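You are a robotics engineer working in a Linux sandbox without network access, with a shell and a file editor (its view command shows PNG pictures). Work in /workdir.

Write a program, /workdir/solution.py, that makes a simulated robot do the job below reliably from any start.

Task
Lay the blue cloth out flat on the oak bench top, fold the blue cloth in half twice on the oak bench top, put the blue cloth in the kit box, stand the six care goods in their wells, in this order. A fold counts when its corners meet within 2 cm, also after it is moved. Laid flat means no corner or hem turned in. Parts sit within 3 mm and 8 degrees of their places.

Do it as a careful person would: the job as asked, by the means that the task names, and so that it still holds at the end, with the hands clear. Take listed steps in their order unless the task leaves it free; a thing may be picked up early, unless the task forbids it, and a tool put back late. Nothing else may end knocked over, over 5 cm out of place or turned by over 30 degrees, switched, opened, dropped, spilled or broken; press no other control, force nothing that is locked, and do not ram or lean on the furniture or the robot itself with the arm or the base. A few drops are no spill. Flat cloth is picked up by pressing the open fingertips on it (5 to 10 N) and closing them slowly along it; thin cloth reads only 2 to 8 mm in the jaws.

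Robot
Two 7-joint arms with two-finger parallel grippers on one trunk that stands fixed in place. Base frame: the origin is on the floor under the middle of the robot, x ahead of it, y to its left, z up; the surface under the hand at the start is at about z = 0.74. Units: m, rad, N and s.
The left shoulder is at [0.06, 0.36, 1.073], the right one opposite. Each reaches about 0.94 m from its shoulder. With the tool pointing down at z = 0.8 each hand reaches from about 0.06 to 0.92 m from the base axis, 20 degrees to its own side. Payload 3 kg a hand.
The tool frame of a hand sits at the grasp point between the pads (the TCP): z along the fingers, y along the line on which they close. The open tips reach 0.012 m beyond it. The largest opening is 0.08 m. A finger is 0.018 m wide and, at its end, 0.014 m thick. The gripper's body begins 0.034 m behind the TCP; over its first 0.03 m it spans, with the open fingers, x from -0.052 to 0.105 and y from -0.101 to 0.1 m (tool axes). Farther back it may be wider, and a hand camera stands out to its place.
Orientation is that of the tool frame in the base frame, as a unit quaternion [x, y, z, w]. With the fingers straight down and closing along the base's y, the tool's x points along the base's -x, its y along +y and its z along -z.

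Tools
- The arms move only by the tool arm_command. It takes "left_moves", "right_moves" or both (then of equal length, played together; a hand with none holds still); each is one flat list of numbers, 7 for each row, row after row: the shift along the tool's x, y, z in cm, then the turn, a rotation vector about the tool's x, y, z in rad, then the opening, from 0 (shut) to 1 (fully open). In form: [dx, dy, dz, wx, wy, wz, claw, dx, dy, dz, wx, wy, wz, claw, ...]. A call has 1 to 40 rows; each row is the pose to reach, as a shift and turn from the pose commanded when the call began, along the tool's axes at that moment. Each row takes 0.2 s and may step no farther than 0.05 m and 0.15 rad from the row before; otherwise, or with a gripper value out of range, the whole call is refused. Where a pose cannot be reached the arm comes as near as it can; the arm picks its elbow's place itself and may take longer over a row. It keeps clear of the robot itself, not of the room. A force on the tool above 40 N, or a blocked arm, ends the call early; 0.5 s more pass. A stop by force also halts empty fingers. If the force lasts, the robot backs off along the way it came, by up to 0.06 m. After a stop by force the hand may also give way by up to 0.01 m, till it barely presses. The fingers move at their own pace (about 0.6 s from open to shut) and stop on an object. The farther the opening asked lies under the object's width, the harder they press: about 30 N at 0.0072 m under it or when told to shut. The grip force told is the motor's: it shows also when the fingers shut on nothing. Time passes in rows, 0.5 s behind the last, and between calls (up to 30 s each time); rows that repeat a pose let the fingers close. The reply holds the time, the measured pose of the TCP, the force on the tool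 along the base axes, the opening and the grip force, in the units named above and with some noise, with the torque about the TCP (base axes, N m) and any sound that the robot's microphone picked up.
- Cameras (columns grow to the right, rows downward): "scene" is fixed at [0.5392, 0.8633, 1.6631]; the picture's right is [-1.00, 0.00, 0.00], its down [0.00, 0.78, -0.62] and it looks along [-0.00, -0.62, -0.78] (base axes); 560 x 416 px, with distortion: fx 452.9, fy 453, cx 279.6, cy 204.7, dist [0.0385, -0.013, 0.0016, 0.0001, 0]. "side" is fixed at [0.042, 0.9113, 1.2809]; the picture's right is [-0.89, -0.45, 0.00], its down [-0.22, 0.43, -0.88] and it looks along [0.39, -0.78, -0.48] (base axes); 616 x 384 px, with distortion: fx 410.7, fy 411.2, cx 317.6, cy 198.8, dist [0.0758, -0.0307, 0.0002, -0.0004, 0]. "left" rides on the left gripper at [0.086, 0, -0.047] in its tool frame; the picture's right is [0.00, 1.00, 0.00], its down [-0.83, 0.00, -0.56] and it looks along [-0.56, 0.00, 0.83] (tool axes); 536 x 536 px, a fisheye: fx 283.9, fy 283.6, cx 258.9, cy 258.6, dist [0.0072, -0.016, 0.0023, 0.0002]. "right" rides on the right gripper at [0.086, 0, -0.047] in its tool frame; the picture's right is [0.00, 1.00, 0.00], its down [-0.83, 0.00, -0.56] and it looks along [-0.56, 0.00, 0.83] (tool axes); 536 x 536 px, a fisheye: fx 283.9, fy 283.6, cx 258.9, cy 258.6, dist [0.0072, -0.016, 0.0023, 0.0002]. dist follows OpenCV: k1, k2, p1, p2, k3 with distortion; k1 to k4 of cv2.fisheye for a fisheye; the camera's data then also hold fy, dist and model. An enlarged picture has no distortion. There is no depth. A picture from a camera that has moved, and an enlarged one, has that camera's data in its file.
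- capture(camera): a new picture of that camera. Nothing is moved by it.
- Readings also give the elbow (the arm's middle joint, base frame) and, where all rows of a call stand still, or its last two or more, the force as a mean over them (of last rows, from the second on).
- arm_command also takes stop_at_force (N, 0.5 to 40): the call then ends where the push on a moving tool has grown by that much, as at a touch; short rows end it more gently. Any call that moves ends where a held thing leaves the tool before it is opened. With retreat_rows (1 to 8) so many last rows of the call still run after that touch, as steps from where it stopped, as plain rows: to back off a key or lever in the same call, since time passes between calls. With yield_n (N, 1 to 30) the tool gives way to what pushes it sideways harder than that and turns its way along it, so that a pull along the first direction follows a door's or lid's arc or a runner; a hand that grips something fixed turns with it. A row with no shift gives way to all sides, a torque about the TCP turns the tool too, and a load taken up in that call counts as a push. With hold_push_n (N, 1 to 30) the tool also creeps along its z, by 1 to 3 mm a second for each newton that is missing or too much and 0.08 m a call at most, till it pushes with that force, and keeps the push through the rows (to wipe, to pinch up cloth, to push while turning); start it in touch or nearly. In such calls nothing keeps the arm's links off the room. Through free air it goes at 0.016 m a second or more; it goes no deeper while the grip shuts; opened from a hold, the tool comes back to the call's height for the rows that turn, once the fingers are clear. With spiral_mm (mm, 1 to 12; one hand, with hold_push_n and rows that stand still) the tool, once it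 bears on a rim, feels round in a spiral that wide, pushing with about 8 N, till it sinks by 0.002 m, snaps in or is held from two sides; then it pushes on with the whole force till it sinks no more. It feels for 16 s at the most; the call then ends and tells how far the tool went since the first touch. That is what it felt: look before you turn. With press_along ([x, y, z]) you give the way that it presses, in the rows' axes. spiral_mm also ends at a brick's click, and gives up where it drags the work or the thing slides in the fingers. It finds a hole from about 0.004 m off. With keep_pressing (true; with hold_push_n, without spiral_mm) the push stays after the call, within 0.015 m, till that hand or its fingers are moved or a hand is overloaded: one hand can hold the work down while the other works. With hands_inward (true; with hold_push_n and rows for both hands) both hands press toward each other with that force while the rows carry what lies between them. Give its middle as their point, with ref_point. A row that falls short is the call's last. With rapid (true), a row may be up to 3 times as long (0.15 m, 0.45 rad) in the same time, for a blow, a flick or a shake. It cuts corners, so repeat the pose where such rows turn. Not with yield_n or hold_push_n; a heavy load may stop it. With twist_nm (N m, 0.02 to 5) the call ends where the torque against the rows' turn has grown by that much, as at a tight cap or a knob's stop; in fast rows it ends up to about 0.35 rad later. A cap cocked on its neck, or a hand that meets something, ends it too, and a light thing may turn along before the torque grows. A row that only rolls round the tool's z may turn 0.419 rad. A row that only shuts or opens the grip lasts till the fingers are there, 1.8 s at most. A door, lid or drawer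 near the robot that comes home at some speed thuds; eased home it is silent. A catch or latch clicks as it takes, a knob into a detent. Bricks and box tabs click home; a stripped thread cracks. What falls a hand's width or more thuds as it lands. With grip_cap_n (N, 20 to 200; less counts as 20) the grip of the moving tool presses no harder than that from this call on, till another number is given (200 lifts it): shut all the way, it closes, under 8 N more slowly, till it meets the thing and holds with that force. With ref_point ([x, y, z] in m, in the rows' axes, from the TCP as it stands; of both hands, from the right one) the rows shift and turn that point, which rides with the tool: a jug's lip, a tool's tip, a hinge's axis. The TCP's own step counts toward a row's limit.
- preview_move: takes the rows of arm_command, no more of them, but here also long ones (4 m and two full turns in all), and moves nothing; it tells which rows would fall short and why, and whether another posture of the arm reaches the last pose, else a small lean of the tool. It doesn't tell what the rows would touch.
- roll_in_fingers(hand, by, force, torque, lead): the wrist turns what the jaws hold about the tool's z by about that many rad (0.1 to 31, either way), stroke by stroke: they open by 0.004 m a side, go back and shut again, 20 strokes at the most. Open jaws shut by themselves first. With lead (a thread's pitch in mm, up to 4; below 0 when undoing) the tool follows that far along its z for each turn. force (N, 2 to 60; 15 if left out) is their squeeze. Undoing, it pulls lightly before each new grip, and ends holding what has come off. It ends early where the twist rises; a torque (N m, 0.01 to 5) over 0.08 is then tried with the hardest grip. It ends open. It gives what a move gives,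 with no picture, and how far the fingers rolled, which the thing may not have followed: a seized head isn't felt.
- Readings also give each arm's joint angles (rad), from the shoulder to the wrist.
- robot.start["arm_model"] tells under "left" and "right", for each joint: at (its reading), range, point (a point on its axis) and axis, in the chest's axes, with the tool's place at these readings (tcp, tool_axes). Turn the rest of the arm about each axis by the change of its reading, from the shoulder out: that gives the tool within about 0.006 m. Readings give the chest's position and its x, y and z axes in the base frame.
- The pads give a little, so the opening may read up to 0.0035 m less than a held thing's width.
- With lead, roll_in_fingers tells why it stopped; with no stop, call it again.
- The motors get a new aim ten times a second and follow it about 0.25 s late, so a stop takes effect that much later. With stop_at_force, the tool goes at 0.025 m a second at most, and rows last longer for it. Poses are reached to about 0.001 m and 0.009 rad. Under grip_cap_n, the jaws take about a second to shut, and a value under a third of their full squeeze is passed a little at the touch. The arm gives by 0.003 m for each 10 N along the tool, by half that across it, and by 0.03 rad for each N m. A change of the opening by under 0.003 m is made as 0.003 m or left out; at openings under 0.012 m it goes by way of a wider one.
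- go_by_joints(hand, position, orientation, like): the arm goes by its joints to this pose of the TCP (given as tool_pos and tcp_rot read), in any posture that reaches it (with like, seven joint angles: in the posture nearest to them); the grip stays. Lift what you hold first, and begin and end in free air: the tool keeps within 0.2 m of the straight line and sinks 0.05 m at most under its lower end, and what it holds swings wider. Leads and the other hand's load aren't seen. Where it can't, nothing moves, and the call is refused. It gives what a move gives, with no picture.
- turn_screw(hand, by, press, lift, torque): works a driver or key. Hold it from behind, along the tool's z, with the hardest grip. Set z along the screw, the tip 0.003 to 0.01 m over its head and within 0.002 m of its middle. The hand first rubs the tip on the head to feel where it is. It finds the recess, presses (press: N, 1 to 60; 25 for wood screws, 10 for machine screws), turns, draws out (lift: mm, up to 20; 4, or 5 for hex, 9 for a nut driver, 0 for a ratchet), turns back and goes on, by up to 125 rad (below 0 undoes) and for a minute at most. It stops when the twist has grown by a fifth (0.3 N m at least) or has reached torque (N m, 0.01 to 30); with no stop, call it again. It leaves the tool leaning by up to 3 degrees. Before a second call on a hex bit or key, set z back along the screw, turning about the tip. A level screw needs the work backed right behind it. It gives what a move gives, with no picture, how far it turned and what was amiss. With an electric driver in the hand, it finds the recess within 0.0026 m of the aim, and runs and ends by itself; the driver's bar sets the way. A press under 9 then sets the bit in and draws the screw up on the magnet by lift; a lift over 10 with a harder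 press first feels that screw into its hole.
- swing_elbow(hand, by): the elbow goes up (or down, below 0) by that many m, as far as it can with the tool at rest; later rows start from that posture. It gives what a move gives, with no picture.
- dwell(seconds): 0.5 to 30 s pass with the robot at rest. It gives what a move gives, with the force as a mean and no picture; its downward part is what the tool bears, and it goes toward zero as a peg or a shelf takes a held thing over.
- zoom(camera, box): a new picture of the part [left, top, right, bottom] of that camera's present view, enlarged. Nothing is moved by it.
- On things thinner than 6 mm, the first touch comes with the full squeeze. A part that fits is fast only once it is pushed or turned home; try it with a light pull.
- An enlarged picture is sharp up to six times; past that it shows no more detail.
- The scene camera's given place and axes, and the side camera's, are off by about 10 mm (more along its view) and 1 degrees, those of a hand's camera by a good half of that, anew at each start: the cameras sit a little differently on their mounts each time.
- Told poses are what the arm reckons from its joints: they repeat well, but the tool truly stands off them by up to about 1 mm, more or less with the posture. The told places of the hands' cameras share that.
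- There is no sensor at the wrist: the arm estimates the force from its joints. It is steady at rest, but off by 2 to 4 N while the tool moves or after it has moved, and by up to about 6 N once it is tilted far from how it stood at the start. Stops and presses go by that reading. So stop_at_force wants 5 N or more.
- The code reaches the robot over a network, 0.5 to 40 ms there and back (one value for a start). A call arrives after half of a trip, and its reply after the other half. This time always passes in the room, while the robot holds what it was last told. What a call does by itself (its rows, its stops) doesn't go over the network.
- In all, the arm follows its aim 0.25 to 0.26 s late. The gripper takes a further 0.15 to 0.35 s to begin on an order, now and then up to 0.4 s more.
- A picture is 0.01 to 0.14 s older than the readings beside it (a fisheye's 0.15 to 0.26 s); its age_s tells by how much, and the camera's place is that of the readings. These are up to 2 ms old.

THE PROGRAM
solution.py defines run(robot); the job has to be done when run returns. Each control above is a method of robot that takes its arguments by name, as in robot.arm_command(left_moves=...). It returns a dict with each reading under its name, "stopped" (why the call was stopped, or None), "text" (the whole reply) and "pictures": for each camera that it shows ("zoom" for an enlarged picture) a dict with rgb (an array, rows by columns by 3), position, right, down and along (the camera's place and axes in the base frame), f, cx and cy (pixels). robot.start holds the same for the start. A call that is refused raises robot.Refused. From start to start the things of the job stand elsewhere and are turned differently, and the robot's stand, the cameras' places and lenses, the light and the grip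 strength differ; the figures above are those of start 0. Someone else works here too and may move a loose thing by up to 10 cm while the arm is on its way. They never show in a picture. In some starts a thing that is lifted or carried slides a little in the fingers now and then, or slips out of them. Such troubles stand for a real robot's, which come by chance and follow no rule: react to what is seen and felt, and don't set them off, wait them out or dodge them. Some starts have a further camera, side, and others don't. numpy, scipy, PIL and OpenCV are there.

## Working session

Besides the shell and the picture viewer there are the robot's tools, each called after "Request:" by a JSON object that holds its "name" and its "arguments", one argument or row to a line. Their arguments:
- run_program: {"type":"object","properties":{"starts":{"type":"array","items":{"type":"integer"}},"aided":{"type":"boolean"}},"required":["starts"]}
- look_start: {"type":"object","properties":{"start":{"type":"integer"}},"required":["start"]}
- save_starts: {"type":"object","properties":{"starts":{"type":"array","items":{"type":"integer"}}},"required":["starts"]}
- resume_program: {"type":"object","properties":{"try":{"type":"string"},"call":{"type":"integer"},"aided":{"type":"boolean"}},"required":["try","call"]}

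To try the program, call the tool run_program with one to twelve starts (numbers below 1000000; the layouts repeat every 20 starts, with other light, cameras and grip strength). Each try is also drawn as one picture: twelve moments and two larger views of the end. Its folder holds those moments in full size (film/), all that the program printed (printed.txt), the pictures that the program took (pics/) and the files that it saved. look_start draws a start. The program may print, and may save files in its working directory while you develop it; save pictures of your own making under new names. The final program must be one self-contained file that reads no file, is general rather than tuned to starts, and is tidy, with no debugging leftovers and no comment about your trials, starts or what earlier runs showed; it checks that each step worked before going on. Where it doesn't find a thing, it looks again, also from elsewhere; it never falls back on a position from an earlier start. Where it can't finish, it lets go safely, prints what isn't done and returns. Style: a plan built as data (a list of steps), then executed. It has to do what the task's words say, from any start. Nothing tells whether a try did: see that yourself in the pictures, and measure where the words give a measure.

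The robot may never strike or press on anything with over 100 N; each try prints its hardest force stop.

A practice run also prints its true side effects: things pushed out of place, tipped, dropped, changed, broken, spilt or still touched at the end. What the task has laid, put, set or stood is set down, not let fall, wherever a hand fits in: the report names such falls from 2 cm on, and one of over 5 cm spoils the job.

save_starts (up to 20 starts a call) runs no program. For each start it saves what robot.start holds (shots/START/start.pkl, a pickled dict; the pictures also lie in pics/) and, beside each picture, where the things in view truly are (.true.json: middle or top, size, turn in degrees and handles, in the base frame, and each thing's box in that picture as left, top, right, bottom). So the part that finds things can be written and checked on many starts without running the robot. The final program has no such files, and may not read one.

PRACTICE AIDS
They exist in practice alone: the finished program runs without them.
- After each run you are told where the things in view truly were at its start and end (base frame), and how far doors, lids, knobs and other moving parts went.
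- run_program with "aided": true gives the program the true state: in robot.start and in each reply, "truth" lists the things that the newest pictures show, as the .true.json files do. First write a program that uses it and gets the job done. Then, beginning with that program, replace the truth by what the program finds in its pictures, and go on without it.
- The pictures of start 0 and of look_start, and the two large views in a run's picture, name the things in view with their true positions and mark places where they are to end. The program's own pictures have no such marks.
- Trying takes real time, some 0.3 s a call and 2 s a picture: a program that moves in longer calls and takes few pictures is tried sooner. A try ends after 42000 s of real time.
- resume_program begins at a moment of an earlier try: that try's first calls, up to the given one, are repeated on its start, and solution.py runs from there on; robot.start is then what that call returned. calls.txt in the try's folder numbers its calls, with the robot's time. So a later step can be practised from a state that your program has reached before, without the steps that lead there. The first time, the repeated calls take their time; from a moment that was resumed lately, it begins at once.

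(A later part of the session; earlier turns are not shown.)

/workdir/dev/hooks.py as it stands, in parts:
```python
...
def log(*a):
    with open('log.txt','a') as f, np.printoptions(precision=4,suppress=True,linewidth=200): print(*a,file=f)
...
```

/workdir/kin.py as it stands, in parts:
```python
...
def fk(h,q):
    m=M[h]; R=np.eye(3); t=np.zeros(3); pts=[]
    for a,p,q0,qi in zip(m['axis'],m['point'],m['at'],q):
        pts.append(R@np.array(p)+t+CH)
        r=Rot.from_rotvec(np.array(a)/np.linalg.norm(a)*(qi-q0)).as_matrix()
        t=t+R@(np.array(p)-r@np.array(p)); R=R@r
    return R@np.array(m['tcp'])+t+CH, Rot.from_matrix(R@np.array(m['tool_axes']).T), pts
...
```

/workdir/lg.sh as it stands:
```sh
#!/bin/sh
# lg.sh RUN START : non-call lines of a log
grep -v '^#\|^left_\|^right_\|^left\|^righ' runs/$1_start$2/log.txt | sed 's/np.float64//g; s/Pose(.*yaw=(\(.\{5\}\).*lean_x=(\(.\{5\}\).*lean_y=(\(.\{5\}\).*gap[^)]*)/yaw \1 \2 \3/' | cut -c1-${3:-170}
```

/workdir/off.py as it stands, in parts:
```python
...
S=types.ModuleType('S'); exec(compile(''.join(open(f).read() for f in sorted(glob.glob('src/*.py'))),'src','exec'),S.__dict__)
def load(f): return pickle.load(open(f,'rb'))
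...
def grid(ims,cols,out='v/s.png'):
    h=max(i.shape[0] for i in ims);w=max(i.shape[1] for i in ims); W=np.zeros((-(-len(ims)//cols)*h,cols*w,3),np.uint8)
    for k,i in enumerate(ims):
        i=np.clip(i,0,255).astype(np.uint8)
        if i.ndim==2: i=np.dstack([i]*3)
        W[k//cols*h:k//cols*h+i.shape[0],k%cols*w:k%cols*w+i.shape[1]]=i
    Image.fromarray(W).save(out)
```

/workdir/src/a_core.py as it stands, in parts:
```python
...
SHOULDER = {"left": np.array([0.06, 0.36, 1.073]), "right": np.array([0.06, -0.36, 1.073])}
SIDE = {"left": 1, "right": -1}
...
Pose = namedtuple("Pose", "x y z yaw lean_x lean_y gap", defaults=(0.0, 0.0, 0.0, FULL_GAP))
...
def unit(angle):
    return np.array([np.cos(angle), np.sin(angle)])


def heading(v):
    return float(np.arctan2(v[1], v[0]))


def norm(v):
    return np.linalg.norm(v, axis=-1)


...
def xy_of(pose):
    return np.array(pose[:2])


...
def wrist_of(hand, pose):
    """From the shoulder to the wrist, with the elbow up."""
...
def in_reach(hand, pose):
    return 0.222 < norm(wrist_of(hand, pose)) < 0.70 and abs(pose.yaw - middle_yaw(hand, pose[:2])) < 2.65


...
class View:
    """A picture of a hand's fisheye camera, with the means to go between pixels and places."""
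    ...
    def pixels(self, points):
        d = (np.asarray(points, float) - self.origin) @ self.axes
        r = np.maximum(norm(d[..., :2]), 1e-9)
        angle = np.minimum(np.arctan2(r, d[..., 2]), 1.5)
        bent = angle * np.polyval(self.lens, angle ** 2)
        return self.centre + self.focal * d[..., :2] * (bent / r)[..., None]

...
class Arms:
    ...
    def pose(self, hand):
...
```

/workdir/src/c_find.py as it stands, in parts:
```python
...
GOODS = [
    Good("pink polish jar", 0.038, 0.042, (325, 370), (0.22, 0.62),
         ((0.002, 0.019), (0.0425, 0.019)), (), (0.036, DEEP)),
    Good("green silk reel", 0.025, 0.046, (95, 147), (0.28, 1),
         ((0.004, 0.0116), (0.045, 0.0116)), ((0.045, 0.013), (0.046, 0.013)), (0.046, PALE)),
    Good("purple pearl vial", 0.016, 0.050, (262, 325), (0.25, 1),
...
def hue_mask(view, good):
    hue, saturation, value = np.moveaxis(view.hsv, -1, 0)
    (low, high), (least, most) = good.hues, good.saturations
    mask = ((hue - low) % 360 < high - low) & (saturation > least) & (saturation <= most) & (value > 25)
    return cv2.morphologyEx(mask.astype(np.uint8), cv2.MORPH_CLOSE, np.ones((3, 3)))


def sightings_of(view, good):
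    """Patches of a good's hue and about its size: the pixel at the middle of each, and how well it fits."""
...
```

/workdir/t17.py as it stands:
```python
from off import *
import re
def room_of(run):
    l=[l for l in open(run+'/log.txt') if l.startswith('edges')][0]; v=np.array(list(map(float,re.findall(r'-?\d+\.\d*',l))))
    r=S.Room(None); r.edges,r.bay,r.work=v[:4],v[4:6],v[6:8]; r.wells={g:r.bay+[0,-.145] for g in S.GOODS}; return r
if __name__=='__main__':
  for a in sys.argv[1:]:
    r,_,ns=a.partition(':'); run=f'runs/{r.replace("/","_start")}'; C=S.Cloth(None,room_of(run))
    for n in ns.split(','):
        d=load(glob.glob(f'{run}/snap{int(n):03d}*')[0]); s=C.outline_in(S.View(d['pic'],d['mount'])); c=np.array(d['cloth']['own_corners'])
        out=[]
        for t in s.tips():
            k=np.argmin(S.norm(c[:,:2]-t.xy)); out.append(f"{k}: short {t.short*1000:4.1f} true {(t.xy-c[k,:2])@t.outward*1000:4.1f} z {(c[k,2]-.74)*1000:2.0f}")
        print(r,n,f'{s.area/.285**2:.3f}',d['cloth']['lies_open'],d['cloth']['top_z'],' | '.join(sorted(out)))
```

```bash
cd /workdir && sed -n '/call 343/,/call 398/p' runs/039_start53/log.txt | tail -24 | cut -c1-250; grep END runs/039_start53/log.txt; ls runs/039_start53/snap* | sed -n '66,76p'; cat off.py
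```

```text
#377  n=10 {'stop_at_force': 6} real=3660 clk=746.3 R=[0.635, 0.022, 0.7562, 3.135, 0.8379, -0.0048] F=[-0.3, 1.1, 0.9] o=0.032 g=0.0
#378  n=1  real=3666 clk=747.0 R=[0.6349, 0.0219, 0.7573, 3.146, 0.8297, 0.0018] F=[0.6, 0.9, -1.5] o=0.032 g=0.0
#379  n=1  real=3674 clk=748.1 R=[0.6349, 0.0219, 0.7574, 3.146, 0.8297, 0.0018] F=[0.6, 1.1, -1.4] o=0.0147 g=40.9
#380  n=5  real=3681 clk=749.7 R=[0.6343, 0.0224, 0.8995, 3.1438, 0.8271, -0.0012] F=[-1.0, 1.0, -1.2] o=0.0147 g=41.0
#381  n=23  real=3696 clk=754.8 R=[0.6517, 0.0203, 0.9006, 0.5782, 0.5839, 0.3781] F=[-0.6, 2.3, -0.5] o=0.0147 g=40.9
#382  n=3  real=3701 clk=756.6 R=[0.6501, 0.0203, 0.8103, 0.5662, 0.5792, 0.3682] F=[0.4, 1.3, 0.2] o=0.0147 g=41.2
#383  n=1  real=3704 clk=757.5 R=[0.6508, 0.0194, 0.8114, 0.5662, 0.5792, 0.3682] F=[0.5, 2.2, -1.7] o=0.0147 g=40.3
#384  n=14 {'stop_at_force': 6} real=3718 clk=760.7 R=[0.6511, 0.0205, 0.7852, 0.575, 0.5763, 0.3746] F=[-0.1, 1.6, 1.4] o=0.0147 g=40.9 STOP stopped in row 14 (right hand): the force on the tool changed by as much as was asked; the commanded pose no
#385  n=1  real=3724 clk=761.8 R=[0.6511, 0.0205, 0.785, 0.577, 0.5757, 0.3751] F=[-0.2, 1.7, 0.4] o=0.0317 g=0.2
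#386  n=3  real=3727 clk=763.1 R=[0.6509, 0.0207, 0.8249, 0.577, 0.5757, 0.3751] F=[-0.2, 1.5, -1.8] o=0.0317 g=0.1
#387  n=2  real=3729 clk=764.1 R=[0.6512, 0.0196, 0.9002, 0.5776, 0.5761, 0.3756] F=[0.3, 0.7, 0.0] o=0.0317 g=0.0
#388  n=12  real=3735 clk=767.2 L=[0.5598, 0.38, 1.0205, 0.0, -0.004, 0.0] F=[-0.9, -0.2, -0.4] o=0.0796 g=0.0 R=[0.6971, -0.3183, 1.0326, -0.0082, -0.4026, 0.0077] F=[-0.2, -0.1, 0.4] o=0.08 g=0.0
#389 snap71 right see_stand-purple-well ([[0.468, 0.182, 0.746], [0.519, -0.052, 0.741], [0.738, -0.061, 0.744], [0.666, 0.153, 0.741]], 0.72, 0.759)
#390 go_by_joints n=0 {'hand': 'right', 'position': [0.6971, -0.3183, 1.0326], 'orientation': [0.003999150270841599, 0.9797918163561868, 0.002999362703131212, -0.199957513542079], 'like': [0.0653596044259159, 0.757, 0.0, 1.239, 0.0, 1.747, 0.07352282
#391  n=8  real=3746 clk=772.4 L=[0.5599, 0.3797, 1.0192, 0.0, 0.006, 0.002] F=[0.7, 0.8, -0.1] o=0.0796 g=0.1 R=[0.6578, -0.1068, 1.0341, 0.0, -0.3968, 0.0] F=[-0.3, 1.1, 0.5] o=0.08 g=0.0
#392 snap72 right see_stand-purple-well ([[0.468, 0.182, 0.746], [0.519, -0.052, 0.741], [0.738, -0.061, 0.744], [0.666, 0.153, 0.741]], 0.72, 0.759)
#393  n=20  real=3754 clk=777.0 L=[0.5606, 0.3805, 1.0204, 0.0, 0.006, 0.002] F=[-0.5, 1.1, -0.4] o=0.0796 g=0.1 R=[0.6723, -0.3336, 1.0332, 2.297, 0.1873, 0.0015] F=[-0.3, 1.4, 0.0] o=0.08 g=0.0
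#394  n=8  real=3757 clk=779.1 L=[0.5597, 0.3801, 1.0194, 0.0, -0.004, 0.0] F=[-0.2, 0.8, -1.1] o=0.0796 g=0.1 R=[0.6769, -0.4165, 1.0325, 3.1375, 0.3968, -0.0008] F=[-1.8, 1.6, -1.6] o=0.08 g=0.2
#395 snap73 right see_stand-purple-well ([[0.468, 0.182, 0.746], [0.519, -0.052, 0.741], [0.738, -0.061, 0.744], [0.666, 0.153, 0.741]], 0.72, 0.759)
#396  n=16  real=3764 clk=782.8 L=[0.5598, 0.3803, 1.0205, 0.0, -0.004, 0.0] F=[-0.2, 0.4, -1.0] o=0.0796 g=0.1 R=[0.5882, -0.2062, 1.0335, 1.5708, 0.0014, -0.4056] F=[0.1, 1.5, -1.1] o=0.08 g=0.0
#397 snap74 right see_stand-purple-well ([[0.468, 0.182, 0.746], [0.519, -0.052, 0.741], [0.738, -0.061, 0.744], [0.666, 0.153, 0.741]], 0.72, 0.759)
FAILED the purple pearl vial is not to be seen
#398  n=1  real=3766 clk=783.6 R=[0.5882, -0.2065, 1.0335, 1.5722, 0.0017, -0.4059] F=[0.1, 1.4, -1.0] o=0.08 g=0.0
STEP stand the purple pearl vial in its well call 398
END pink polish jar [0.643, -0.338, 0.765] 0
END green silk reel [0.706, -0.391, 0.767] 0
END purple pearl vial [0.656, 0.024, 0.766] 0
END yellow wax stick [0.708, -0.339, 0.772] 0
END red dusting brush [0.765, -0.392, 0.772] 0
END teal wash bottle [0.766, -0.34, 0.779] 0
runs/039_start53/snap066_see_stand-purple-well_right.pkl
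runs/039_start53/snap067_see_stand-purple-well_right.pkl
runs/039_start53/snap068_see_stand-purple-well_right.pkl
runs/039_start53/snap069_see_stand-purple-well_right.pkl
runs/039_start53/snap070_see_stand-purple-well_right.pkl
runs/039_start53/snap071_see_stand-purple-well_right.pkl
runs/039_start53/snap072_see_stand-purple-well_right.pkl
runs/039_start53/snap073_see_stand-purple-well_right.pkl
runs/039_start53/snap074_see_stand-purple-well_right.pkl
runs/039_start53/snap075_see_stand-purple-well_right.pkl
runs/039_start53/snap076_see_stand-purple-well_right.pkl
import pickle,glob,sys,numpy as np,cv2,types
from PIL import Image
np.set_printoptions(precision=2,suppress=True,linewidth=200)
S=types.ModuleType('S'); exec(compile(''.join(open(f).read() for f in sorted(glob.glob('src/*.py'))),'src','exec'),S.__dict__)
def load(f): return pickle.load(open(f,'rb'))
def snaps(run,pat): return [load(f) for f in sorted(glob.glob(f'{run}/snap*{pat}*.pkl'))]
def runs(n): return sorted(glob.glob(f'runs/{n:03d}_start*'),key=lambda r:int(r.split('start')[1]))
def true(sid): 
    return {t['name']:t for t in __import__('json').load(open(glob.glob(f'shots/{sid%20}/pics/*scene.true.json')[0]))['things']}
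def grid(ims,cols,out='v/s.png'):
    h=max(i.shape[0] for i in ims);w=max(i.shape[1] for i in ims); W=np.zeros((-(-len(ims)//cols)*h,cols*w,3),np.uint8)
    for k,i in enumerate(ims):
        i=np.clip(i,0,255).astype(np.uint8)
        if i.ndim==2: i=np.dstack([i]*3)
        W[k//cols*h:k//cols*h+i.shape[0],k%cols*w:k%cols*w+i.shape[1]]=i
    Image.fromarray(W).save(out)
```

```bash
cd /workdir && cat > t32.py <<'E'
from off import *
ims=[]
for n in(71,72,73,74):
    d=load(glob.glob(f'runs/039_start53/snap{n:03d}*')[0]); v=S.View(d['pic'],d['mount']); g=S.GOODS[2]; u=np.int32(v.pixels([.656,.024,.765])); print(u,S.sightings_of(v,g),v.hsv[u[1],u[0]])
    ims+=[cv2.resize(cv2.getRectSubPix(i,(50,50),(float(u[0]),float(u[1]))),(200,200),interpolation=0) for i in(v.colour,np.float32(S.hue_mask(v,g)*255))]
grid(ims,8)
E
python3 t32.py; grep -v "^#" runs/039_start50/log.txt | grep -n "well\|check\|FAILED\|END" | cut -c1-150 | head -60
```

```text
[475 231] [] [256.47   0.39 147.84]
[355 255] [] [242.78   0.06 169.64]
[  0 266] [] [261.78   0.4  153.23]
[207 405] [] [255.13   0.37 151.12]
49:FAILED the quarters do not lie on each other
78:FAILED out of time
80:FAILED skipped
82:FAILED skipped
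84:FAILED skipped
85:STEP stand the pink polish jar in its well call 249
89:well pink polish jar 0.0007544614159559858 [0.1415 0.     0.    ] slide -1.0000000000000009 fit 0.9529746160532769
91:STEP stand the green silk reel in its well call 270
95:well green silk reel 0.0023428775496697083 [-1.3273  0.     -0.    ] slide -2.0000000000000018 fit 0.8403080945157436
97:STEP stand the purple pearl vial in its well call 291
101:well purple pearl vial 0.002383526456622738 [-0.1493  0.     -0.    ] slide -2.0000000000000018 fit 0.7993730963955061
103:STEP stand the yellow wax stick in its well call 311
107:well yellow wax stick 0.00043205156816636197 [-0.0434  0.     -0.    ] slide -1.0000000000000009 fit 0.9042615854030565
109:STEP stand the red dusting brush in its well call 331
113:well red dusting brush 0.0013210876461986557 [-0.1104  0.     -0.    ] slide 0.0 fit 0.9089970775930505
115:STEP stand the teal wash bottle in its well call 353
119:well teal wash bottle 0.0009745635332236634 [0.5688 0.     0.    ] slide -1.0000000000000009 fit 0.8753497974766687
121:STEP have every good in its well call 377
122:check pink polish jar [-21.  70.] 0
123:check green silk reel [-43.  22.] 0
124:check purple pearl vial None 0
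125:check yellow wax stick [-13.  32.] 0
126:check red dusting brush [-25.  -9.] 0
127:check teal wash bottle [ 1. -1.] 0
128:FAILED not every good stands in its well
129:STEP stand the pink polish jar in its well call 382
133:well pink polish jar 0.06994980898963259 [0.4339 0.2722 0.1261] slide -4.0000000000000036 fit 0.9092059157242804
134:well pink polish jar 0.0004945348975825581 [-0.0558  0.2995 -0.0167] slide -5.000000000000004 fit 0.9099395736214692
135:well pink polish jar 0.0007277471918672849 [-0.0549  0.2995 -0.0165] slide -5.000000000000004 fit 0.9094016004481399
137:STEP stand the green silk reel in its well call 407
141:well green silk reel 0.010121014917509014 [1.2713 0.     0.    ] slide 0.0 fit 0.8502036726141673
142:well green silk reel 0.001957197348251983 [1.0755 0.     0.    ] slide 0.0 fit 0.8741740062002863
143:well green silk reel 0.0024152634805241577 [1.0744 0.     0.    ] slide 0.0 fit 0.8833570277548917
145:STEP stand the purple pearl vial in its well call 431
146:STEP stand the yellow wax stick in its well call 431
150:well yellow wax stick 0.009226700258544704 [-0.0392  0.     -0.    ] slide -1.0000000000000009 fit 0.9196031137256503
151:FAILED there is no room round the well of the yellow wax stick
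152:STEP stand the yellow wax stick in its well call 454
156:well yellow wax stick 0.0010104163214584281 [ 2.9633 -0.      0.    ] slide -2.0000000000000018 fit 0.9369466089396109
157:FAILED there is no room round the well of the yellow wax stick
158:STEP stand the yellow wax stick in its well call 477
162:well yellow wax stick 0.0013080389181003866 [-0.0384  0.     -0.    ] slide -1.0000000000000009 fit 0.8945529533237655
163:FAILED there is no room round the well of the yellow wax stick
164:STEP stand the yellow wax stick in its well call 498
168:well yellow wax stick 0.0007877385243899672 [-1.0364  0.     -0.    ] slide 0.0 fit 0.8731110539155345
169:FAILED there is no room round the well of the yellow wax stick
170:STEP stand the yellow wax stick in its well call 519
174:well yellow wax stick 0.0014138591374547658 [-0.4377  0.     -0.    ] slide -1.0000000000000009 fit 0.8926952370834988
175:FAILED there is no room round the well of the yellow wax stick
176:STEP stand the yellow wax stick in its well call 540
180:well yellow wax stick 0.001334825476284355 [0.1632 0.     0.    ] slide -1.0000000000000009 fit 0.9213202257465036
181:FAILED there is no room round the well of the yellow wax stick
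182:STEP stand the red dusting brush in its well call 561
183:STEP stand the teal wash bottle in its well call 561
184:STEP have every good in its well call 561
185:check pink polish jar [-125.  -18.] 1
186:check green silk reel [  12. -100.] 1
187:check purple pearl vial [-112. -118.] 1
188:check yellow wax stick [-151.  -92.] 1
189:check red dusting brush [133. -89.] 1
```

View /workdir/v/s.png

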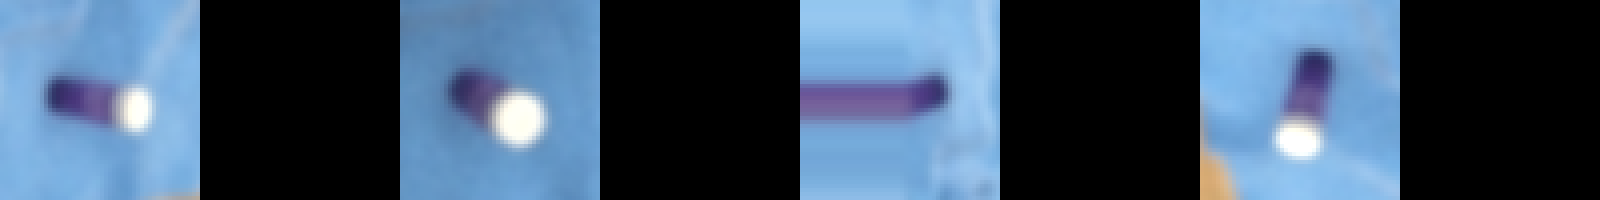

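```bash
cd /workdir && cat t23.py; ./lg.sh 039 48 150 | grep -v "^hold\|stretched" | sed -n '/lay the cloth/,/stand the/p' | sed 's/array//g; s/\[\[.*//' | cut -c1-135 | head -64
```

```text
from t17 import *
# t23.py cols px run/start:first-last ... : spreading rounds as plans with the action taken from each
cols,N=int(sys.argv[1]),int(sys.argv[2]); ims=[]
for a in sys.argv[3:]:
    r,_,ns=a.partition(':'); run=f'runs/{r.replace("/","_start")}'; lo,hi=map(int,(ns or '0-99').split('-')); L=open(run+'/log.txt').read().split('\n'); k=-1
    for i,l in enumerate(L):
        if ' snap' in l: n=int(l.split(' snap')[1].split()[0])
        if l.startswith('SHAPE'):
            k+=1
            if not lo<=k<=hi: continue
            d=load(glob.glob(f'{run}/snap{n:03d}*')[0]); v=S.View(d['pic'],d['mount']); c=np.array(d['cloth']['own_corners']); q=np.array(d['cloth']['corners'])[:,:2]; m=(q.max(0)+q.min(0))/2
            half=max(.1,(q.max(0)-q.min(0)).max()/2+.02); g=2*half/N
            p=np.ascontiguousarray(np.clip(v.plan(m-half,m+half,.744,g)[::-1,::-1]*1.3,0,255).astype(np.uint8))[:N,:N].copy()
            U=lambda q:(int(N-(q[1]-m[1]+half)/g),int(N-(q[0]-m[0]+half)/g))
            for j,q in enumerate(c): cv2.circle(p,U(q),2,(255,0,0),-1); cv2.putText(p,f'{j}',(U(q)[0]+3,U(q)[1]-3),0,.38,(160,0,0),1)
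            act=next((x for x in L[i+1:i+3] if x and not x.startswith('#')),'')
            for z in re.findall(r'array\(\[([^\]]*)\]',act): cv2.circle(p,U([float(t) for t in z.split(',')[:2]]),6,(0,255,0),1)
            cv2.putText(p,f"{r} {l.split()[1]} {l.split()[3][:4]} {act.split('[')[0][:10]}",(4,14),0,.45,(255,255,0),1); ims.append(p)
grid(ims,cols)
STEP lay the cloth out flat call 112
SHAPE 0 area 0.291 frame [179 198] miss 54 | open 0.29 top 0.79 [ 85  71 180 139 143 120] 
TOW False 0 []
SHAPE 1 area 0.248 frame [146 228] miss 71 | open 0.25 top 0.795 [ 94  91 170  86 185  94] 
LAY False 0 [([ 0.4697,  0.1924,  0.758 , -0.6891]), ([0.5976, 0.079 , 0.758 , 1.97  ])]
SHAPE 2 area 0.362 frame [168 317] miss 105 | open 0.36 top 0.776 [175 235 198 242 325  72] 
LAY False 0 [([ 0.4218,  0.3972,  0.758 , -1.9405]), ([0.5497, 0.239 , 0.758 , 2.4728])]
SHAPE 3 area 0.674 frame [258 268] miss 61 | open 0.66 top 0.773 [162 191 216 232 324 225] 
LAY False 0 [([0.4494, 0.1308, 0.758 , 0.3997]), ([0.6547, 0.0679, 0.758 , 2.2893])]
SHAPE 4 area 0.808 frame [280 282] miss 48 [260 208 269 256] [347 355] | open 0.8 top 0.77 [193 269 250 244 353 322] 
SMOOTH [13, 21] [([ 0.6411,  0.23  ,  0.758 , -2.4029]), ([0.4583, 0.0635, 0.758 , 0.7387])]
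SHAPE 5 area 0.879 frame [280 281] miss 20 [243 262 266 273] [371 368] | open 0.86 top 0.757 [253 261 241 241 364 339] 
SMOOTH [0, 0] [([ 0.4936,  0.2912,  0.758 , -0.8751]), ([0.6657, 0.0851, 0.758 , 2.2665])]
SHAPE 6 area 0.963 frame [285 292] miss 28 [257 280 280 281] [370 406] | open 0.95 top 0.759 [271 276 253 254 403 338] 
SMOOTH [0, 18] [([ 0.6909,  0.2809,  0.758 , -2.4388]), ([0.4842, 0.1059, 0.758 , 0.7027])]
SHAPE 7 area 0.863 frame [278 286] miss 24 [244 254 270 277] [369 370] | open 0.86 top 0.758 [249 266 244 244 367 341] 
LAY False 0 [([ 0.6773,  0.2628,  0.758 , -2.4997]), ([0.6536, 0.0437, 0.758 , 2.3584])]
SHAPE 8 area 0.955 frame [286 288] miss 23 | open 0.95 top 0.759 [271 268 248 252 391 342] 
LAY False 0 [([ 0.6794,  0.2879,  0.758 , -2.3801]), ([0.6698, 0.0471, 0.758 , 2.3388])]
SHAPE 9 area 0.959 frame [284 287] miss 24 | open 0.95 top 0.761 [265 268 252 253 391 341] 
LAY False 1 [([ 0.6826,  0.2927,  0.758 , -2.4098]), ([0.6705, 0.0508, 0.758 , 2.4546])]
SHAPE 10 area 0.958 frame [283 288] miss 25 [242 279 276 284] [368 396] | open 0.95 top 0.759 [273 271 250 249 394 341] 
SMOOTH [0, 25] [([ 0.6594,  0.2752,  0.758 , -2.3821]), ([0.4672, 0.0928, 0.758 , 0.7594])]
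SHAPE 11 area 0.877 frame [280 290] miss 24 [240 266 271 279] [377 370] | open 0.86 top 0.754 [261 265 247 244 368 351] 
SMOOTH [0, 0] [([ 0.4336,  0.2488,  0.758 , -0.8246]), ([0.6169, 0.0505, 0.758 , 2.317 ])]
SHAPE 12 area 0.957 frame [287 291] miss 25 [252 279 280 288] [373 404] | open 0.94 top 0.756 [275 276 256 256 403 346] 
SMOOTH [0, 24] [([ 0.6343,  0.2473,  0.758 , -2.3974]), ([0.4361, 0.0648, 0.758 , 0.7442])]
SHAPE 13 area 0.89 frame [276 296] miss 22 [245 273 275 273] [381 373] | open 0.88 top 0.756 [268 271 245 244 373 354] 
LAY True 2 [([ 0.6595,  0.2671,  0.758 , -2.3883]), ([0.6395, 0.0326, 0.758 , 2.3251])]
SHAPE 14 area 0.786 frame [239 284] miss 21 | open 0.76 top 0.774 [251 197 252 158 331 281] 
LAY False 3 [([ 0.6257,  0.2955,  0.758 , -2.4175]), ([0.5972, 0.0507, 0.758 , 1.883 ])]
SHAPE 15 area 0.948 frame [279 285] miss 15 [275 278 260 274] [375 393] | open 0.94 top 0.754 [275 274 247 264 390 359] 
SMOOTH [0, 14] [([ 0.4589,  0.2554,  0.758 , -0.7123]), ([0.6681, 0.0748, 0.758 , 2.4292])]
SHAPE 16 area 0.868 frame [280 281] miss 24 [253 280 257 268] [381 368] | open 0.85 top 0.753 [255 269 249 265 367 368] 
SMOOTH [0, 0] [([ 0.683 ,  0.2396,  0.758 , -2.2767]), ([0.5091, 0.0356, 0.758 , 0.8649])]
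SHAPE 17 area 0.939 frame [285 289] miss 17 [270 282 269 279] [377 401] | open 0.95 top 0.755 [272 280 264 270 405 362] 
SMOOTH [0, 13] [([ 0.4899,  0.2265,  0.758 , -0.6935]), ([0.7034, 0.049 , 0.758 , 2.4481])]
SHAPE 18 area 0.902 frame [283 285] miss 18 [262 281 266 271] [385 380] | open 0.9 top 0.753 [262 272 258 269 380 371] 
SMOOTH [0, 16] [([ 0.5112,  0.2058,  0.758 , -0.6882]), ([0.7316, 0.0246, 0.758 , 2.4534])]
SHAPE 19 area 0.877 frame [280 285] miss 48 [233 280 265 271] [385 356] | open 0.87 top 0.766 [231 271 258 267 356 370] 
LAY False 4 [([ 0.7525,  0.219 ,  0.758 , -2.239 ]), ([ 0.7868, -0.0153,  0.758 ,  2.7989])]
SHAPE 20 area 0.96 frame [284 288] miss 19 [283 258 274 274] [391 379] | open 0.96 top 0.754 [279 274 258 260 392 365] 
SMOOTH [0, 21] [([ 0.4564,  0.2818,  0.758 , -0.8315]), ([0.6448, 0.0752, 0.758 , 2.3101])]
SHAPE 21 area 0.843 frame [274 279] miss 18 [277 261 262 253] [374 371] | open 0.84 top 0.759 [254 262 258 268 373 364] 
SMOOTH [0, 0] [([ 0.6869,  0.2337,  0.758 , -2.4243]), ([0.4803, 0.0535, 0.758 , 0.7173])]
SHAPE 22 area 0.915 frame [286 289] miss 21 [282 273 276 266] [403 372] | open 0.91 top 0.757 [266 278 270 275 403 366] 
SMOOTH [0, 0] [([ 0.4954,  0.2417,  0.758 , -0.8236]), ([0.6809, 0.0415, 0.758 , 2.318 ])]
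SHAPE 23 area 0.955 frame [286 288] miss 10 [284 274 277 275] [392 393] | open 0.95 top 0.756 [276 277 268 278 392 386] 
SMOOTH [0, 0] [([ 0.7005,  0.2312,  0.758 , -2.4176]), ([0.4811, 0.0372, 0.758 , 0.724 ])]
SHAPE 24 area 0.969 frame [287 288] miss 11 [283 274 281 278] [403 387] | open 0.96 top 0.757 [279 282 270 278 403 381] 
LAY True 5 [([ 0.4779,  0.2614,  0.758 , -0.8422]), ([0.4588, 0.0189, 0.758 , 0.7265])]
SHAPE 25 area 0.892 frame [283 286] miss 37 [287 236 260 281] [399 351] | open 0.88 top 0.76 [257 277 256 243 400 325] 
SMOOTH [0, 26] [([ 0.6729,  0.2661,  0.758 , -2.2418]), ([0.5197, 0.0731, 0.758 , 0.8998])]
FAILED out of time
STEP fold the cloth in half call 343
FAILED skipped
STEP fold the cloth in half again call 347
FAILED skipped
STEP put the cloth in the kit box call 351
FAILED skipped
STEP stand the pink polish jar in its well call 355
```

```bash
cd /workdir && python3 t23.py 6 260 039/48:5-22
```

```text
(no output)
```

View /workdir/v/s.png

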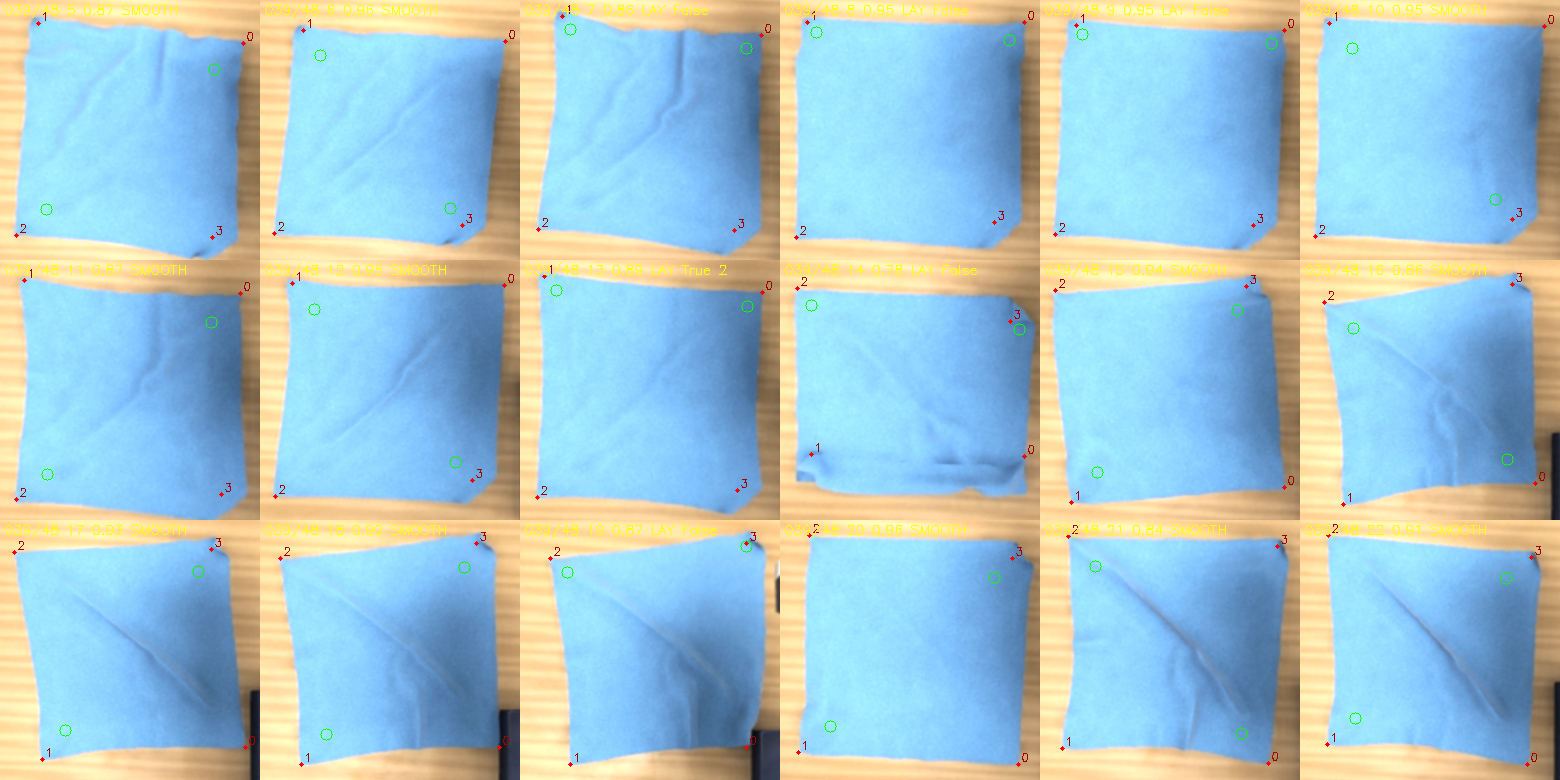

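```bash
cd /workdir && python3 t23.py 7 222 039/57:0-27; ./lg.sh 039 57 150 | grep "TROUBLE\|FAILED" | cut -c1-150 | head; cat sumrun.sh r.sh
```

```text
TROUBLE the cloth is not in the fingers
FAILED out of time
FAILED skipped
FAILED skipped
FAILED skipped
FAILED not every good stands in its well
FAILED the pink polish jar was not where it had been seen
FAILED the pink polish jar was not where it had been seen
FAILED the pink polish jar was not where it had been seen
FAILED the pink polish jar was not where it had been seen
#!/bin/bash
# sumrun.sh RUN : cloth history per start
for d in runs/$1_start*; do f=$d/log.txt; echo "== ${d#*start} $(grep -h VARIANT $f | cut -c9-) real=$(grep -o 'real=[0-9]*' $f | tail -1 | cut -c6-)"; python3 - $f <<'PY'
import sys,re,numpy as np
o=[]
for l in open(sys.argv[1]):
    w=l.split()
    if l.startswith('SHAPE'):
        if w[1].isdigit(): o.append(w[3][1:4])
        else:
            c=np.array(eval(l[l.index('[['):])); D=np.linalg.norm(c[:,None]-c,axis=2)
            m=D.max() if w[1]!='f1' else np.sort(D,axis=1)[:,1].max()
            o.append(f"\n   {w[1]} {l[l.index('frame')+6:l.index('|')].strip()} GAP={m:.0f}")
    elif l.startswith(('SMOOTH','LAY ','TOW','TROUBLE')): o.append({'SM':'s','LA':'L','TO':'T','TR':'!'}[l[:2]]+('o' if w[1]=='True' else ''))
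print('  ',' '.join(o))
PY
done
#!/bin/bash
for n in "$@"; do grep -hE '^(VARIANT|RES|hold|SHAPE|Trace|TROUB)' runs/${n}_start*/log.txt | sed 's/| open.*top \([0-9.]*\) .*/top \1/' | cut -c1-150; done
```

View /workdir/v/s.png

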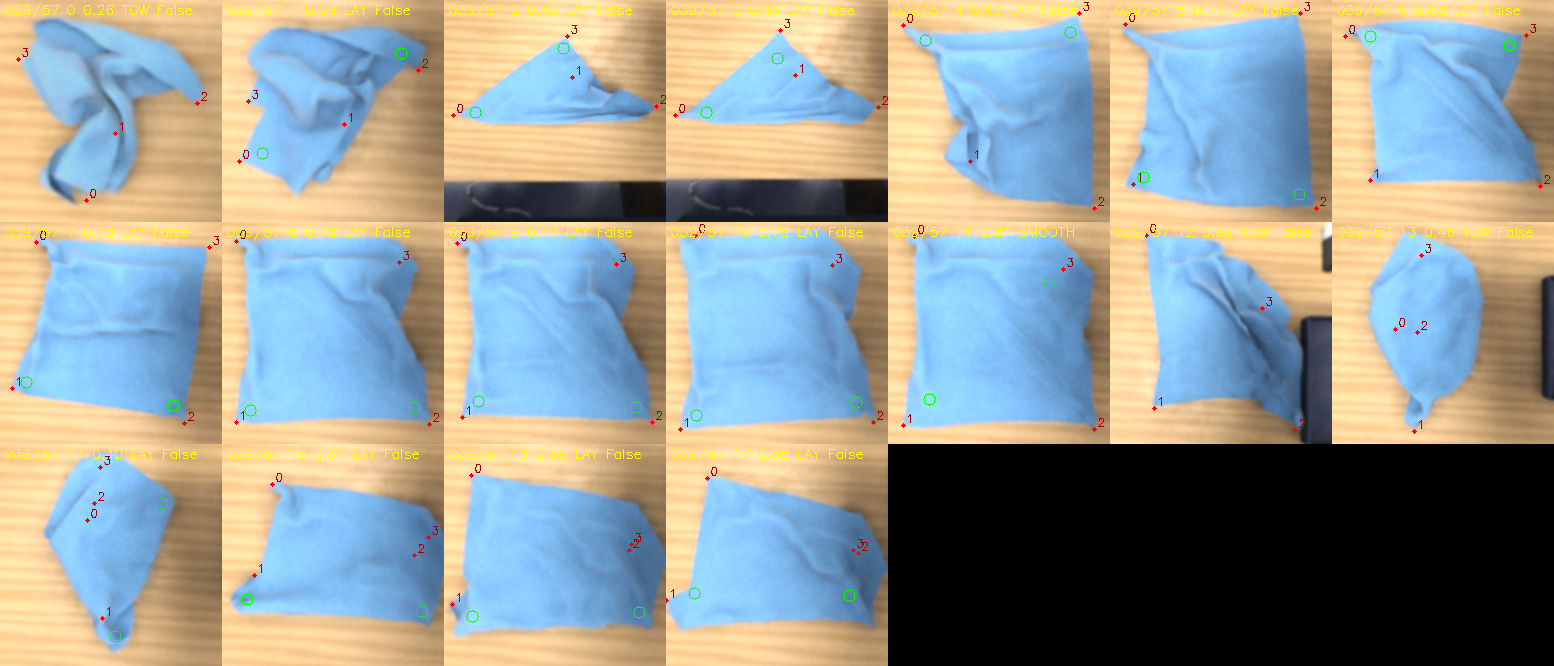

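```bash
cd /workdir && cat > t33.py <<'E'
from off import *
import kin
from scipy.spatial.transform import Rotation as Rot
print(np.array(kin.M['right']['range']).T)
def planar(hand,pose):
    w=S.wrist_of(hand,pose); d=S.norm(w); L1,a1,L2,a2=.3266,.2554,.3928,.2116
    out=S.heading(S.xy_of(pose)-S.SHOULDER[hand][:2]); r=w[:2]@S.unit(out)
    t1=np.arctan2(r,w[2])-np.arccos(np.clip((L1**2+d*d-L2**2)/(2*L1*d),-1,1)); bend=np.pi-np.arccos(np.clip((L1**2+L2**2-d*d)/(2*L1*L2),-1,1))
    q2=t1-a1; q4=bend+a1+a2; lo=S.unit(out)@pose[4:6]
    return np.array([-S.SIDE[hand]*out,q2,0,q4,0,np.pi-q2-q4-lo,S.SIDE[hand]*(pose.yaw-out)])
h='right'
for r in(.25,.3,.35,.45,.6,.75):
  o=[]
  for z in(.76,.9,1.03):
    for lean in(-.8,-.4,0,.4,.7):
        p=S.Pose(.06+r,-.36,z,0,lean,0); q=planar(h,p); P,R,pts=kin.fk(h,q); lo,hi=np.array(kin.M[h]['range']).T
        bad=''.join(str(i+1) for i in range(7) if not lo[i]<q[i]<hi[i])
        if S.in_reach(h,p) and (bad or S.norm(P-p[:3])>.01): o.append((z,lean,bad,round(S.norm(P-p[:3]),3),np.round(q[[1,3,5]],2).tolist()))
  print(r,o)
for a,b in(((.4,-.36,.9,0,0,0),(.85,-.36,.9,0,0,0)),((.35,-.36,.9,0,0,0),(.6,.1,.9,0,0,0)),((.4,-.36,.9,0,-.5,0),(.8,-.36,.9,0,.5,0)),((.4,-.36,.9,0,.5,0),(.7,-.36,.9,0,-.5,0)),((.63,0,.9,0,.5,.5),(.63,0,.9,0,-.5,-.5))):
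    qa,qb=(planar(h,S.Pose(*p)) for p in(a,b)); print([round(kin.fk(h,qa+(qb-qa)*k)[0][2],3) for k in np.linspace(0,1,6)])
E
python3 t33.py; grep -h -B1 "go_by_joints" runs/039_start5[3-5]/log.txt | grep -v snap | grep -o "^#[0-9]* [a-z_]*\|clk=[0-9.]*" | paste - - | head -12
```

```text
[[-2.86 -1.73 -2.86  0.1  -2.86 -0.58 -3.65]
 [ 2.86  1.73  2.86  3.04  2.86  3.12  2.08]]
0.25 []
0.3 [(0.76, 0.7, '6', np.float64(0.003), [0.92, 2.98, -1.46])]
0.35 [(0.76, 0.4, '6', np.float64(0.003), [0.5, 2.95, -0.71]), (0.76, 0.7, '6', np.float64(0.003), [0.81, 2.9, -1.27])]
0.45 [(0.76, 0.7, '6', np.float64(0.003), [0.72, 2.69, -0.97]), (0.9, 0.7, '6', np.float64(0.003), [0.13, 2.9, -0.59])]
0.6 [(0.76, 0.7, '6', np.float64(0.003), [0.78, 2.27, -0.61])]
0.75 []
[np.float64(0.903), np.float64(0.934), np.float64(0.948), np.float64(0.945), np.float64(0.929), np.float64(0.903)]
[np.float64(0.903), np.float64(0.933), np.float64(0.947), np.float64(0.946), np.float64(0.93), np.float64(0.903)]
[np.float64(0.903), np.float64(0.895), np.float64(0.892), np.float64(0.892), np.float64(0.896), np.float64(0.903)]
[np.float64(0.903), np.float64(0.897), np.float64(0.893), np.float64(0.892), np.float64(0.895), np.float64(0.903)]
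[np.float64(0.902), np.float64(0.867), np.float64(0.848), np.float64(0.847), np.float64(0.864), np.float64(0.898)]
#23 go_by_joints	clk=34.1
#60 go_by_joints	clk=81.2
#98 go_by_joints	clk=183.3
#171 go_by_joints	clk=339.2
#390 go_by_joints	clk=769.5
#418 go_by_joints	clk=818.8
#536 go_by_joints	clk=992.0
#592 go_by_joints	clk=1083.5
#643 go_by_joints	clk=1170.5
#23 go_by_joints	clk=35.2
#148 go_by_joints	clk=341.2
#162 go_by_joints	clk=371.9
```

```bash
cd /workdir && grep -h "STOP" runs/0[23]*/log.txt | sed 's/.*STOP //; s/[0-9.]\+/N/g' | cut -c1-110 | sort | uniq -c | sort -rn | head; python3 - <<'E'
import glob,re
for f in sorted(glob.glob('runs/0[23]*/log.txt')):
    L=open(f).read().split('\n'); step=''
    for i,l in enumerate(L):
        if l.startswith('STEP'): step=l[5:40]
        if 'STOP' in l and 'force' not in l.split('STOP')[1][:90] and 'block' not in l:
            nxt=next((x for x in L[i:] if x.startswith('found')),'')
            print(f[5:16],step,re.findall(r'[RL]=\[([^\]]*)\]',l)[-1][:24],l.split('STOP')[1][:40],'|',nxt[6:75] if 'well' in step or 'way' in step else '')
E
```

```text
    276 stopped in row N (right hand): the force on the tool changed by as much as was asked; the commanded pose now l
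    120 stopped in row N (left hand): the force on the tool changed by as much as was asked; the commanded pose now li
     34 stopped in row N (right hand): it sank and bears again, or is held from two sides; the commanded pose is now t
     15 stopped in row N (right hand): the arm was blocked (forearm on something outside); the commanded pose is now t
     14 stopped in row N (right hand): the held thing left the tool; the commanded pose is now the measured one
      8 stopped in row N (right hand): the force on the tool passed its limit at N N (the readings are from after the 
      8 stopped in row N (right hand): the arm was blocked; the commanded pose is now the measured one
      5 stopped in row N (left hand): the held thing left the tool; the commanded pose is now the measured one
      5 stopped in row N (left hand): the force on the tool passed its limit at N N (the readings are from after the s
      3 stopped in row N (right hand): the arm was blocked (forearm on the other arm); the commanded pose is now the m
037_start20 lay the cloth out flat call 55 0.6231, 0.3241, 0.7566,   stopped in row 11 (left hand): the held | 
037_start20 stand the purple pearl vial in its  0.3747, -0.1948, 0.8587,  stopped in row 4 (right hand): the held | 
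037_start21 stand the green silk reel in its we 0.6545, -0.4931, 0.7806,  stopped in row 2 (right hand): it sank  | 
037_start21 stand the purple pearl vial in its  0.5894, -0.4961, 0.7781,  stopped in row 2 (right hand): it sank  | 
037_start21 stand the yellow wax stick in its w 0.6522, -0.4492, 0.7786,  stopped in row 2 (right hand): it sank  | 
037_start21 stand the red dusting brush in its  0.708, -0.504, 0.7795, -  stopped in row 2 (right hand): it sank  | 
037_start21 stand the teal wash bottle in its w 0.7093, -0.4525, 0.7847,  stopped in row 2 (right hand): it sank  | 
037_start22 stand the red dusting brush in its  0.5629, -0.4405, 0.7961,  stopped in row 2 (right hand): the held | 
037_start23 lay the cloth out flat call 37 0.7458, 0.0366, 1.049, 1  stopped in row 10 (right hand): the hel | 
037_start23 stand the pink polish jar in its we 0.5414, -0.2881, 0.7784,  stopped in row 2 (right hand): it sank  | 
037_start23 stand the yellow wax stick in its w 0.6047, -0.2881, 0.7785,  stopped in row 2 (right hand): it sank  | 
037_start23 stand the red dusting brush in its  0.6601, -0.3399, 0.7785,  stopped in row 2 (right hand): it sank  | 
037_start27 stand the red dusting brush in its  0.5633, -0.4415, 0.7782,  stopped in row 2 (right hand): it sank  | 
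037_start32 stand the red dusting brush in its  0.7619, -0.3427, 0.7788,  stopped in row 2 (right hand): it sank  | 
037_start33 stand the pink polish jar in its we 0.5279, -0.2184, 0.8597,  stopped in row 4 (right hand): the held | 
037_start33 stand the pink polish jar in its we 0.5331, -0.2195, 0.8773,  stopped in row 5 (right hand): the held | 
037_start33 stand the red dusting brush in its  0.7605, -0.3953, 0.7791,  stopped in row 2 (right hand): it sank  | 
037_start33 stand the teal wash bottle in its w 0.5352, -0.4658, 0.8999,  stopped in row 4 (right hand): the held | 
037_start36 stand the pink polish jar in its we 0.4939, -0.4888, 0.8997,  stopped in row 2 (right hand): the held | 
037_start36 stand the yellow wax stick in its w 0.3314, -0.3687, 0.859,   stopped in row 4 (right hand): the held | 
037_start36 stand the red dusting brush in its  0.6137, -0.5397, 0.7784,  stopped in row 2 (right hand): it sank  | 
037_start37 stand the purple pearl vial in its  0.4383, -0.3747, 0.865,   stopped in row 4 (right hand): the held | 
039_start48 get the yellow wax stick out of the 0.4181, -0.2185, 0.9007,  stopped in row 10 (right hand): the hel | 
039_start48 get the teal wash bottle out of the 0.3527, -0.013, 0.9002,   stopped in row 4 (right hand): the held | 
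039_start48 lay the cloth out flat call 112 0.5981, 0.0792, 0.7543,   stopped in row 10 (left hand): the held | 
039_start48 stand the purple pearl vial in its  0.3935, -0.2903, 0.7812,  stopped in row 2 (right hand): it sank  | 
039_start48 stand the teal wash bottle in its w 0.6155, 0.1129, 0.8853,   stopped in row 5 (right hand): the held | 
039_start49 stand the green silk reel in its we 0.5582, -0.439, 0.7828,   stopped in row 2 (right hand): it sank  | 
039_start49 stand the red dusting brush in its  0.6165, -0.4369, 0.7777,  stopped in row 2 (right hand): it sank  | 
039_start50 lay the cloth out flat call 154 0.5996, 0.0014, 0.7549,   stopped in row 11 (left hand): the held | 
039_start50 lay the cloth out flat call 154 0.4541, -0.0199, 0.7538,  stopped in row 11 (right hand): the hel | 
039_start50 stand the green silk reel in its we 0.6563, -0.4906, 0.7786,  stopped in row 2 (right hand): it sank  | 
039_start50 stand the red dusting brush in its  0.7144, -0.4881, 0.779,   stopped in row 2 (right hand): it sank  | 
039_start50 stand the pink polish jar in its we 0.59, -0.4336, 0.7906, -  stopped in row 2 (right hand): it sank  | 
039_start53 get the purple pearl vial out of th 0.5845, -0.2517, 0.8999,  stopped in row 5 (right hand): the held | 
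039_start53 fold the cloth in half again call 1 0.5959, 0.0792, 0.7541,   stopped in row 5 (left hand): the held  | 
039_start53 lay the cloth out flat call 231 0.4879, 0.1513, 0.7558,   stopped in row 11 (left hand): the held | 
039_start53 stand the yellow wax stick in its w 0.7047, -0.341, 0.7783,   stopped in row 2 (right hand): it sank  | 
039_start53 stand the red dusting brush in its  0.7639, -0.3943, 0.7813,  stopped in row 2 (right hand): it sank  | 
039_start55 stand the teal wash bottle in its w 0.7648, -0.3375, 0.7835,  stopped in row 2 (right hand): it sank  | 
039_start56 stand the green silk reel in its we 0.5581, -0.5411, 0.7784,  stopped in row 2 (right hand): it sank  | 
039_start56 stand the red dusting brush in its  0.6174, -0.5415, 0.7787,  stopped in row 2 (right hand): it sank  | 
039_start56 stand the pink polish jar in its we 0.4986, -0.4874, 0.7871,  stopped in row 2 (right hand): it sank  | 
039_start56 stand the green silk reel in its we 0.553, -0.541, 0.779, -0  stopped in row 2 (right hand): it sank  | 
039_start56 stand the teal wash bottle in its w 0.612, -0.4884, 0.7839,   stopped in row 2 (right hand): it sank  | 
039_start57 stand the green silk reel in its we 0.5568, -0.2902, 0.7786,  stopped in row 2 (right hand): it sank  | 
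039_start57 stand the teal wash bottle in its w 0.6144, -0.2366, 0.7844,  stopped in row 2 (right hand): it sank  | 
039_start57 stand the green silk reel in its we 0.5528, -0.2881, 0.779,   stopped in row 2 (right hand): it sank  | 
039_start58 stand the purple pearl vial in its  0.5429, -0.3417, 0.7788,  stopped in row 2 (right hand): it sank  | 
039_start58 stand the red dusting brush in its  0.666, -0.3533, 0.7785,   stopped in row 2 (right hand): it sank  | 
039_start58 stand the pink polish jar in its we 0.5467, -0.2997, 0.7812,  stopped in row 2 (right hand): it sank  | 
039_start59 stand the purple pearl vial in its  0.4895, -0.4375, 0.7988,  stopped in row 2 (right hand): it sank  | 
039_start59 stand the purple pearl vial in its  0.4907, -0.4398, 0.7891,  stopped in row 2 (right hand): it sank  | 
```

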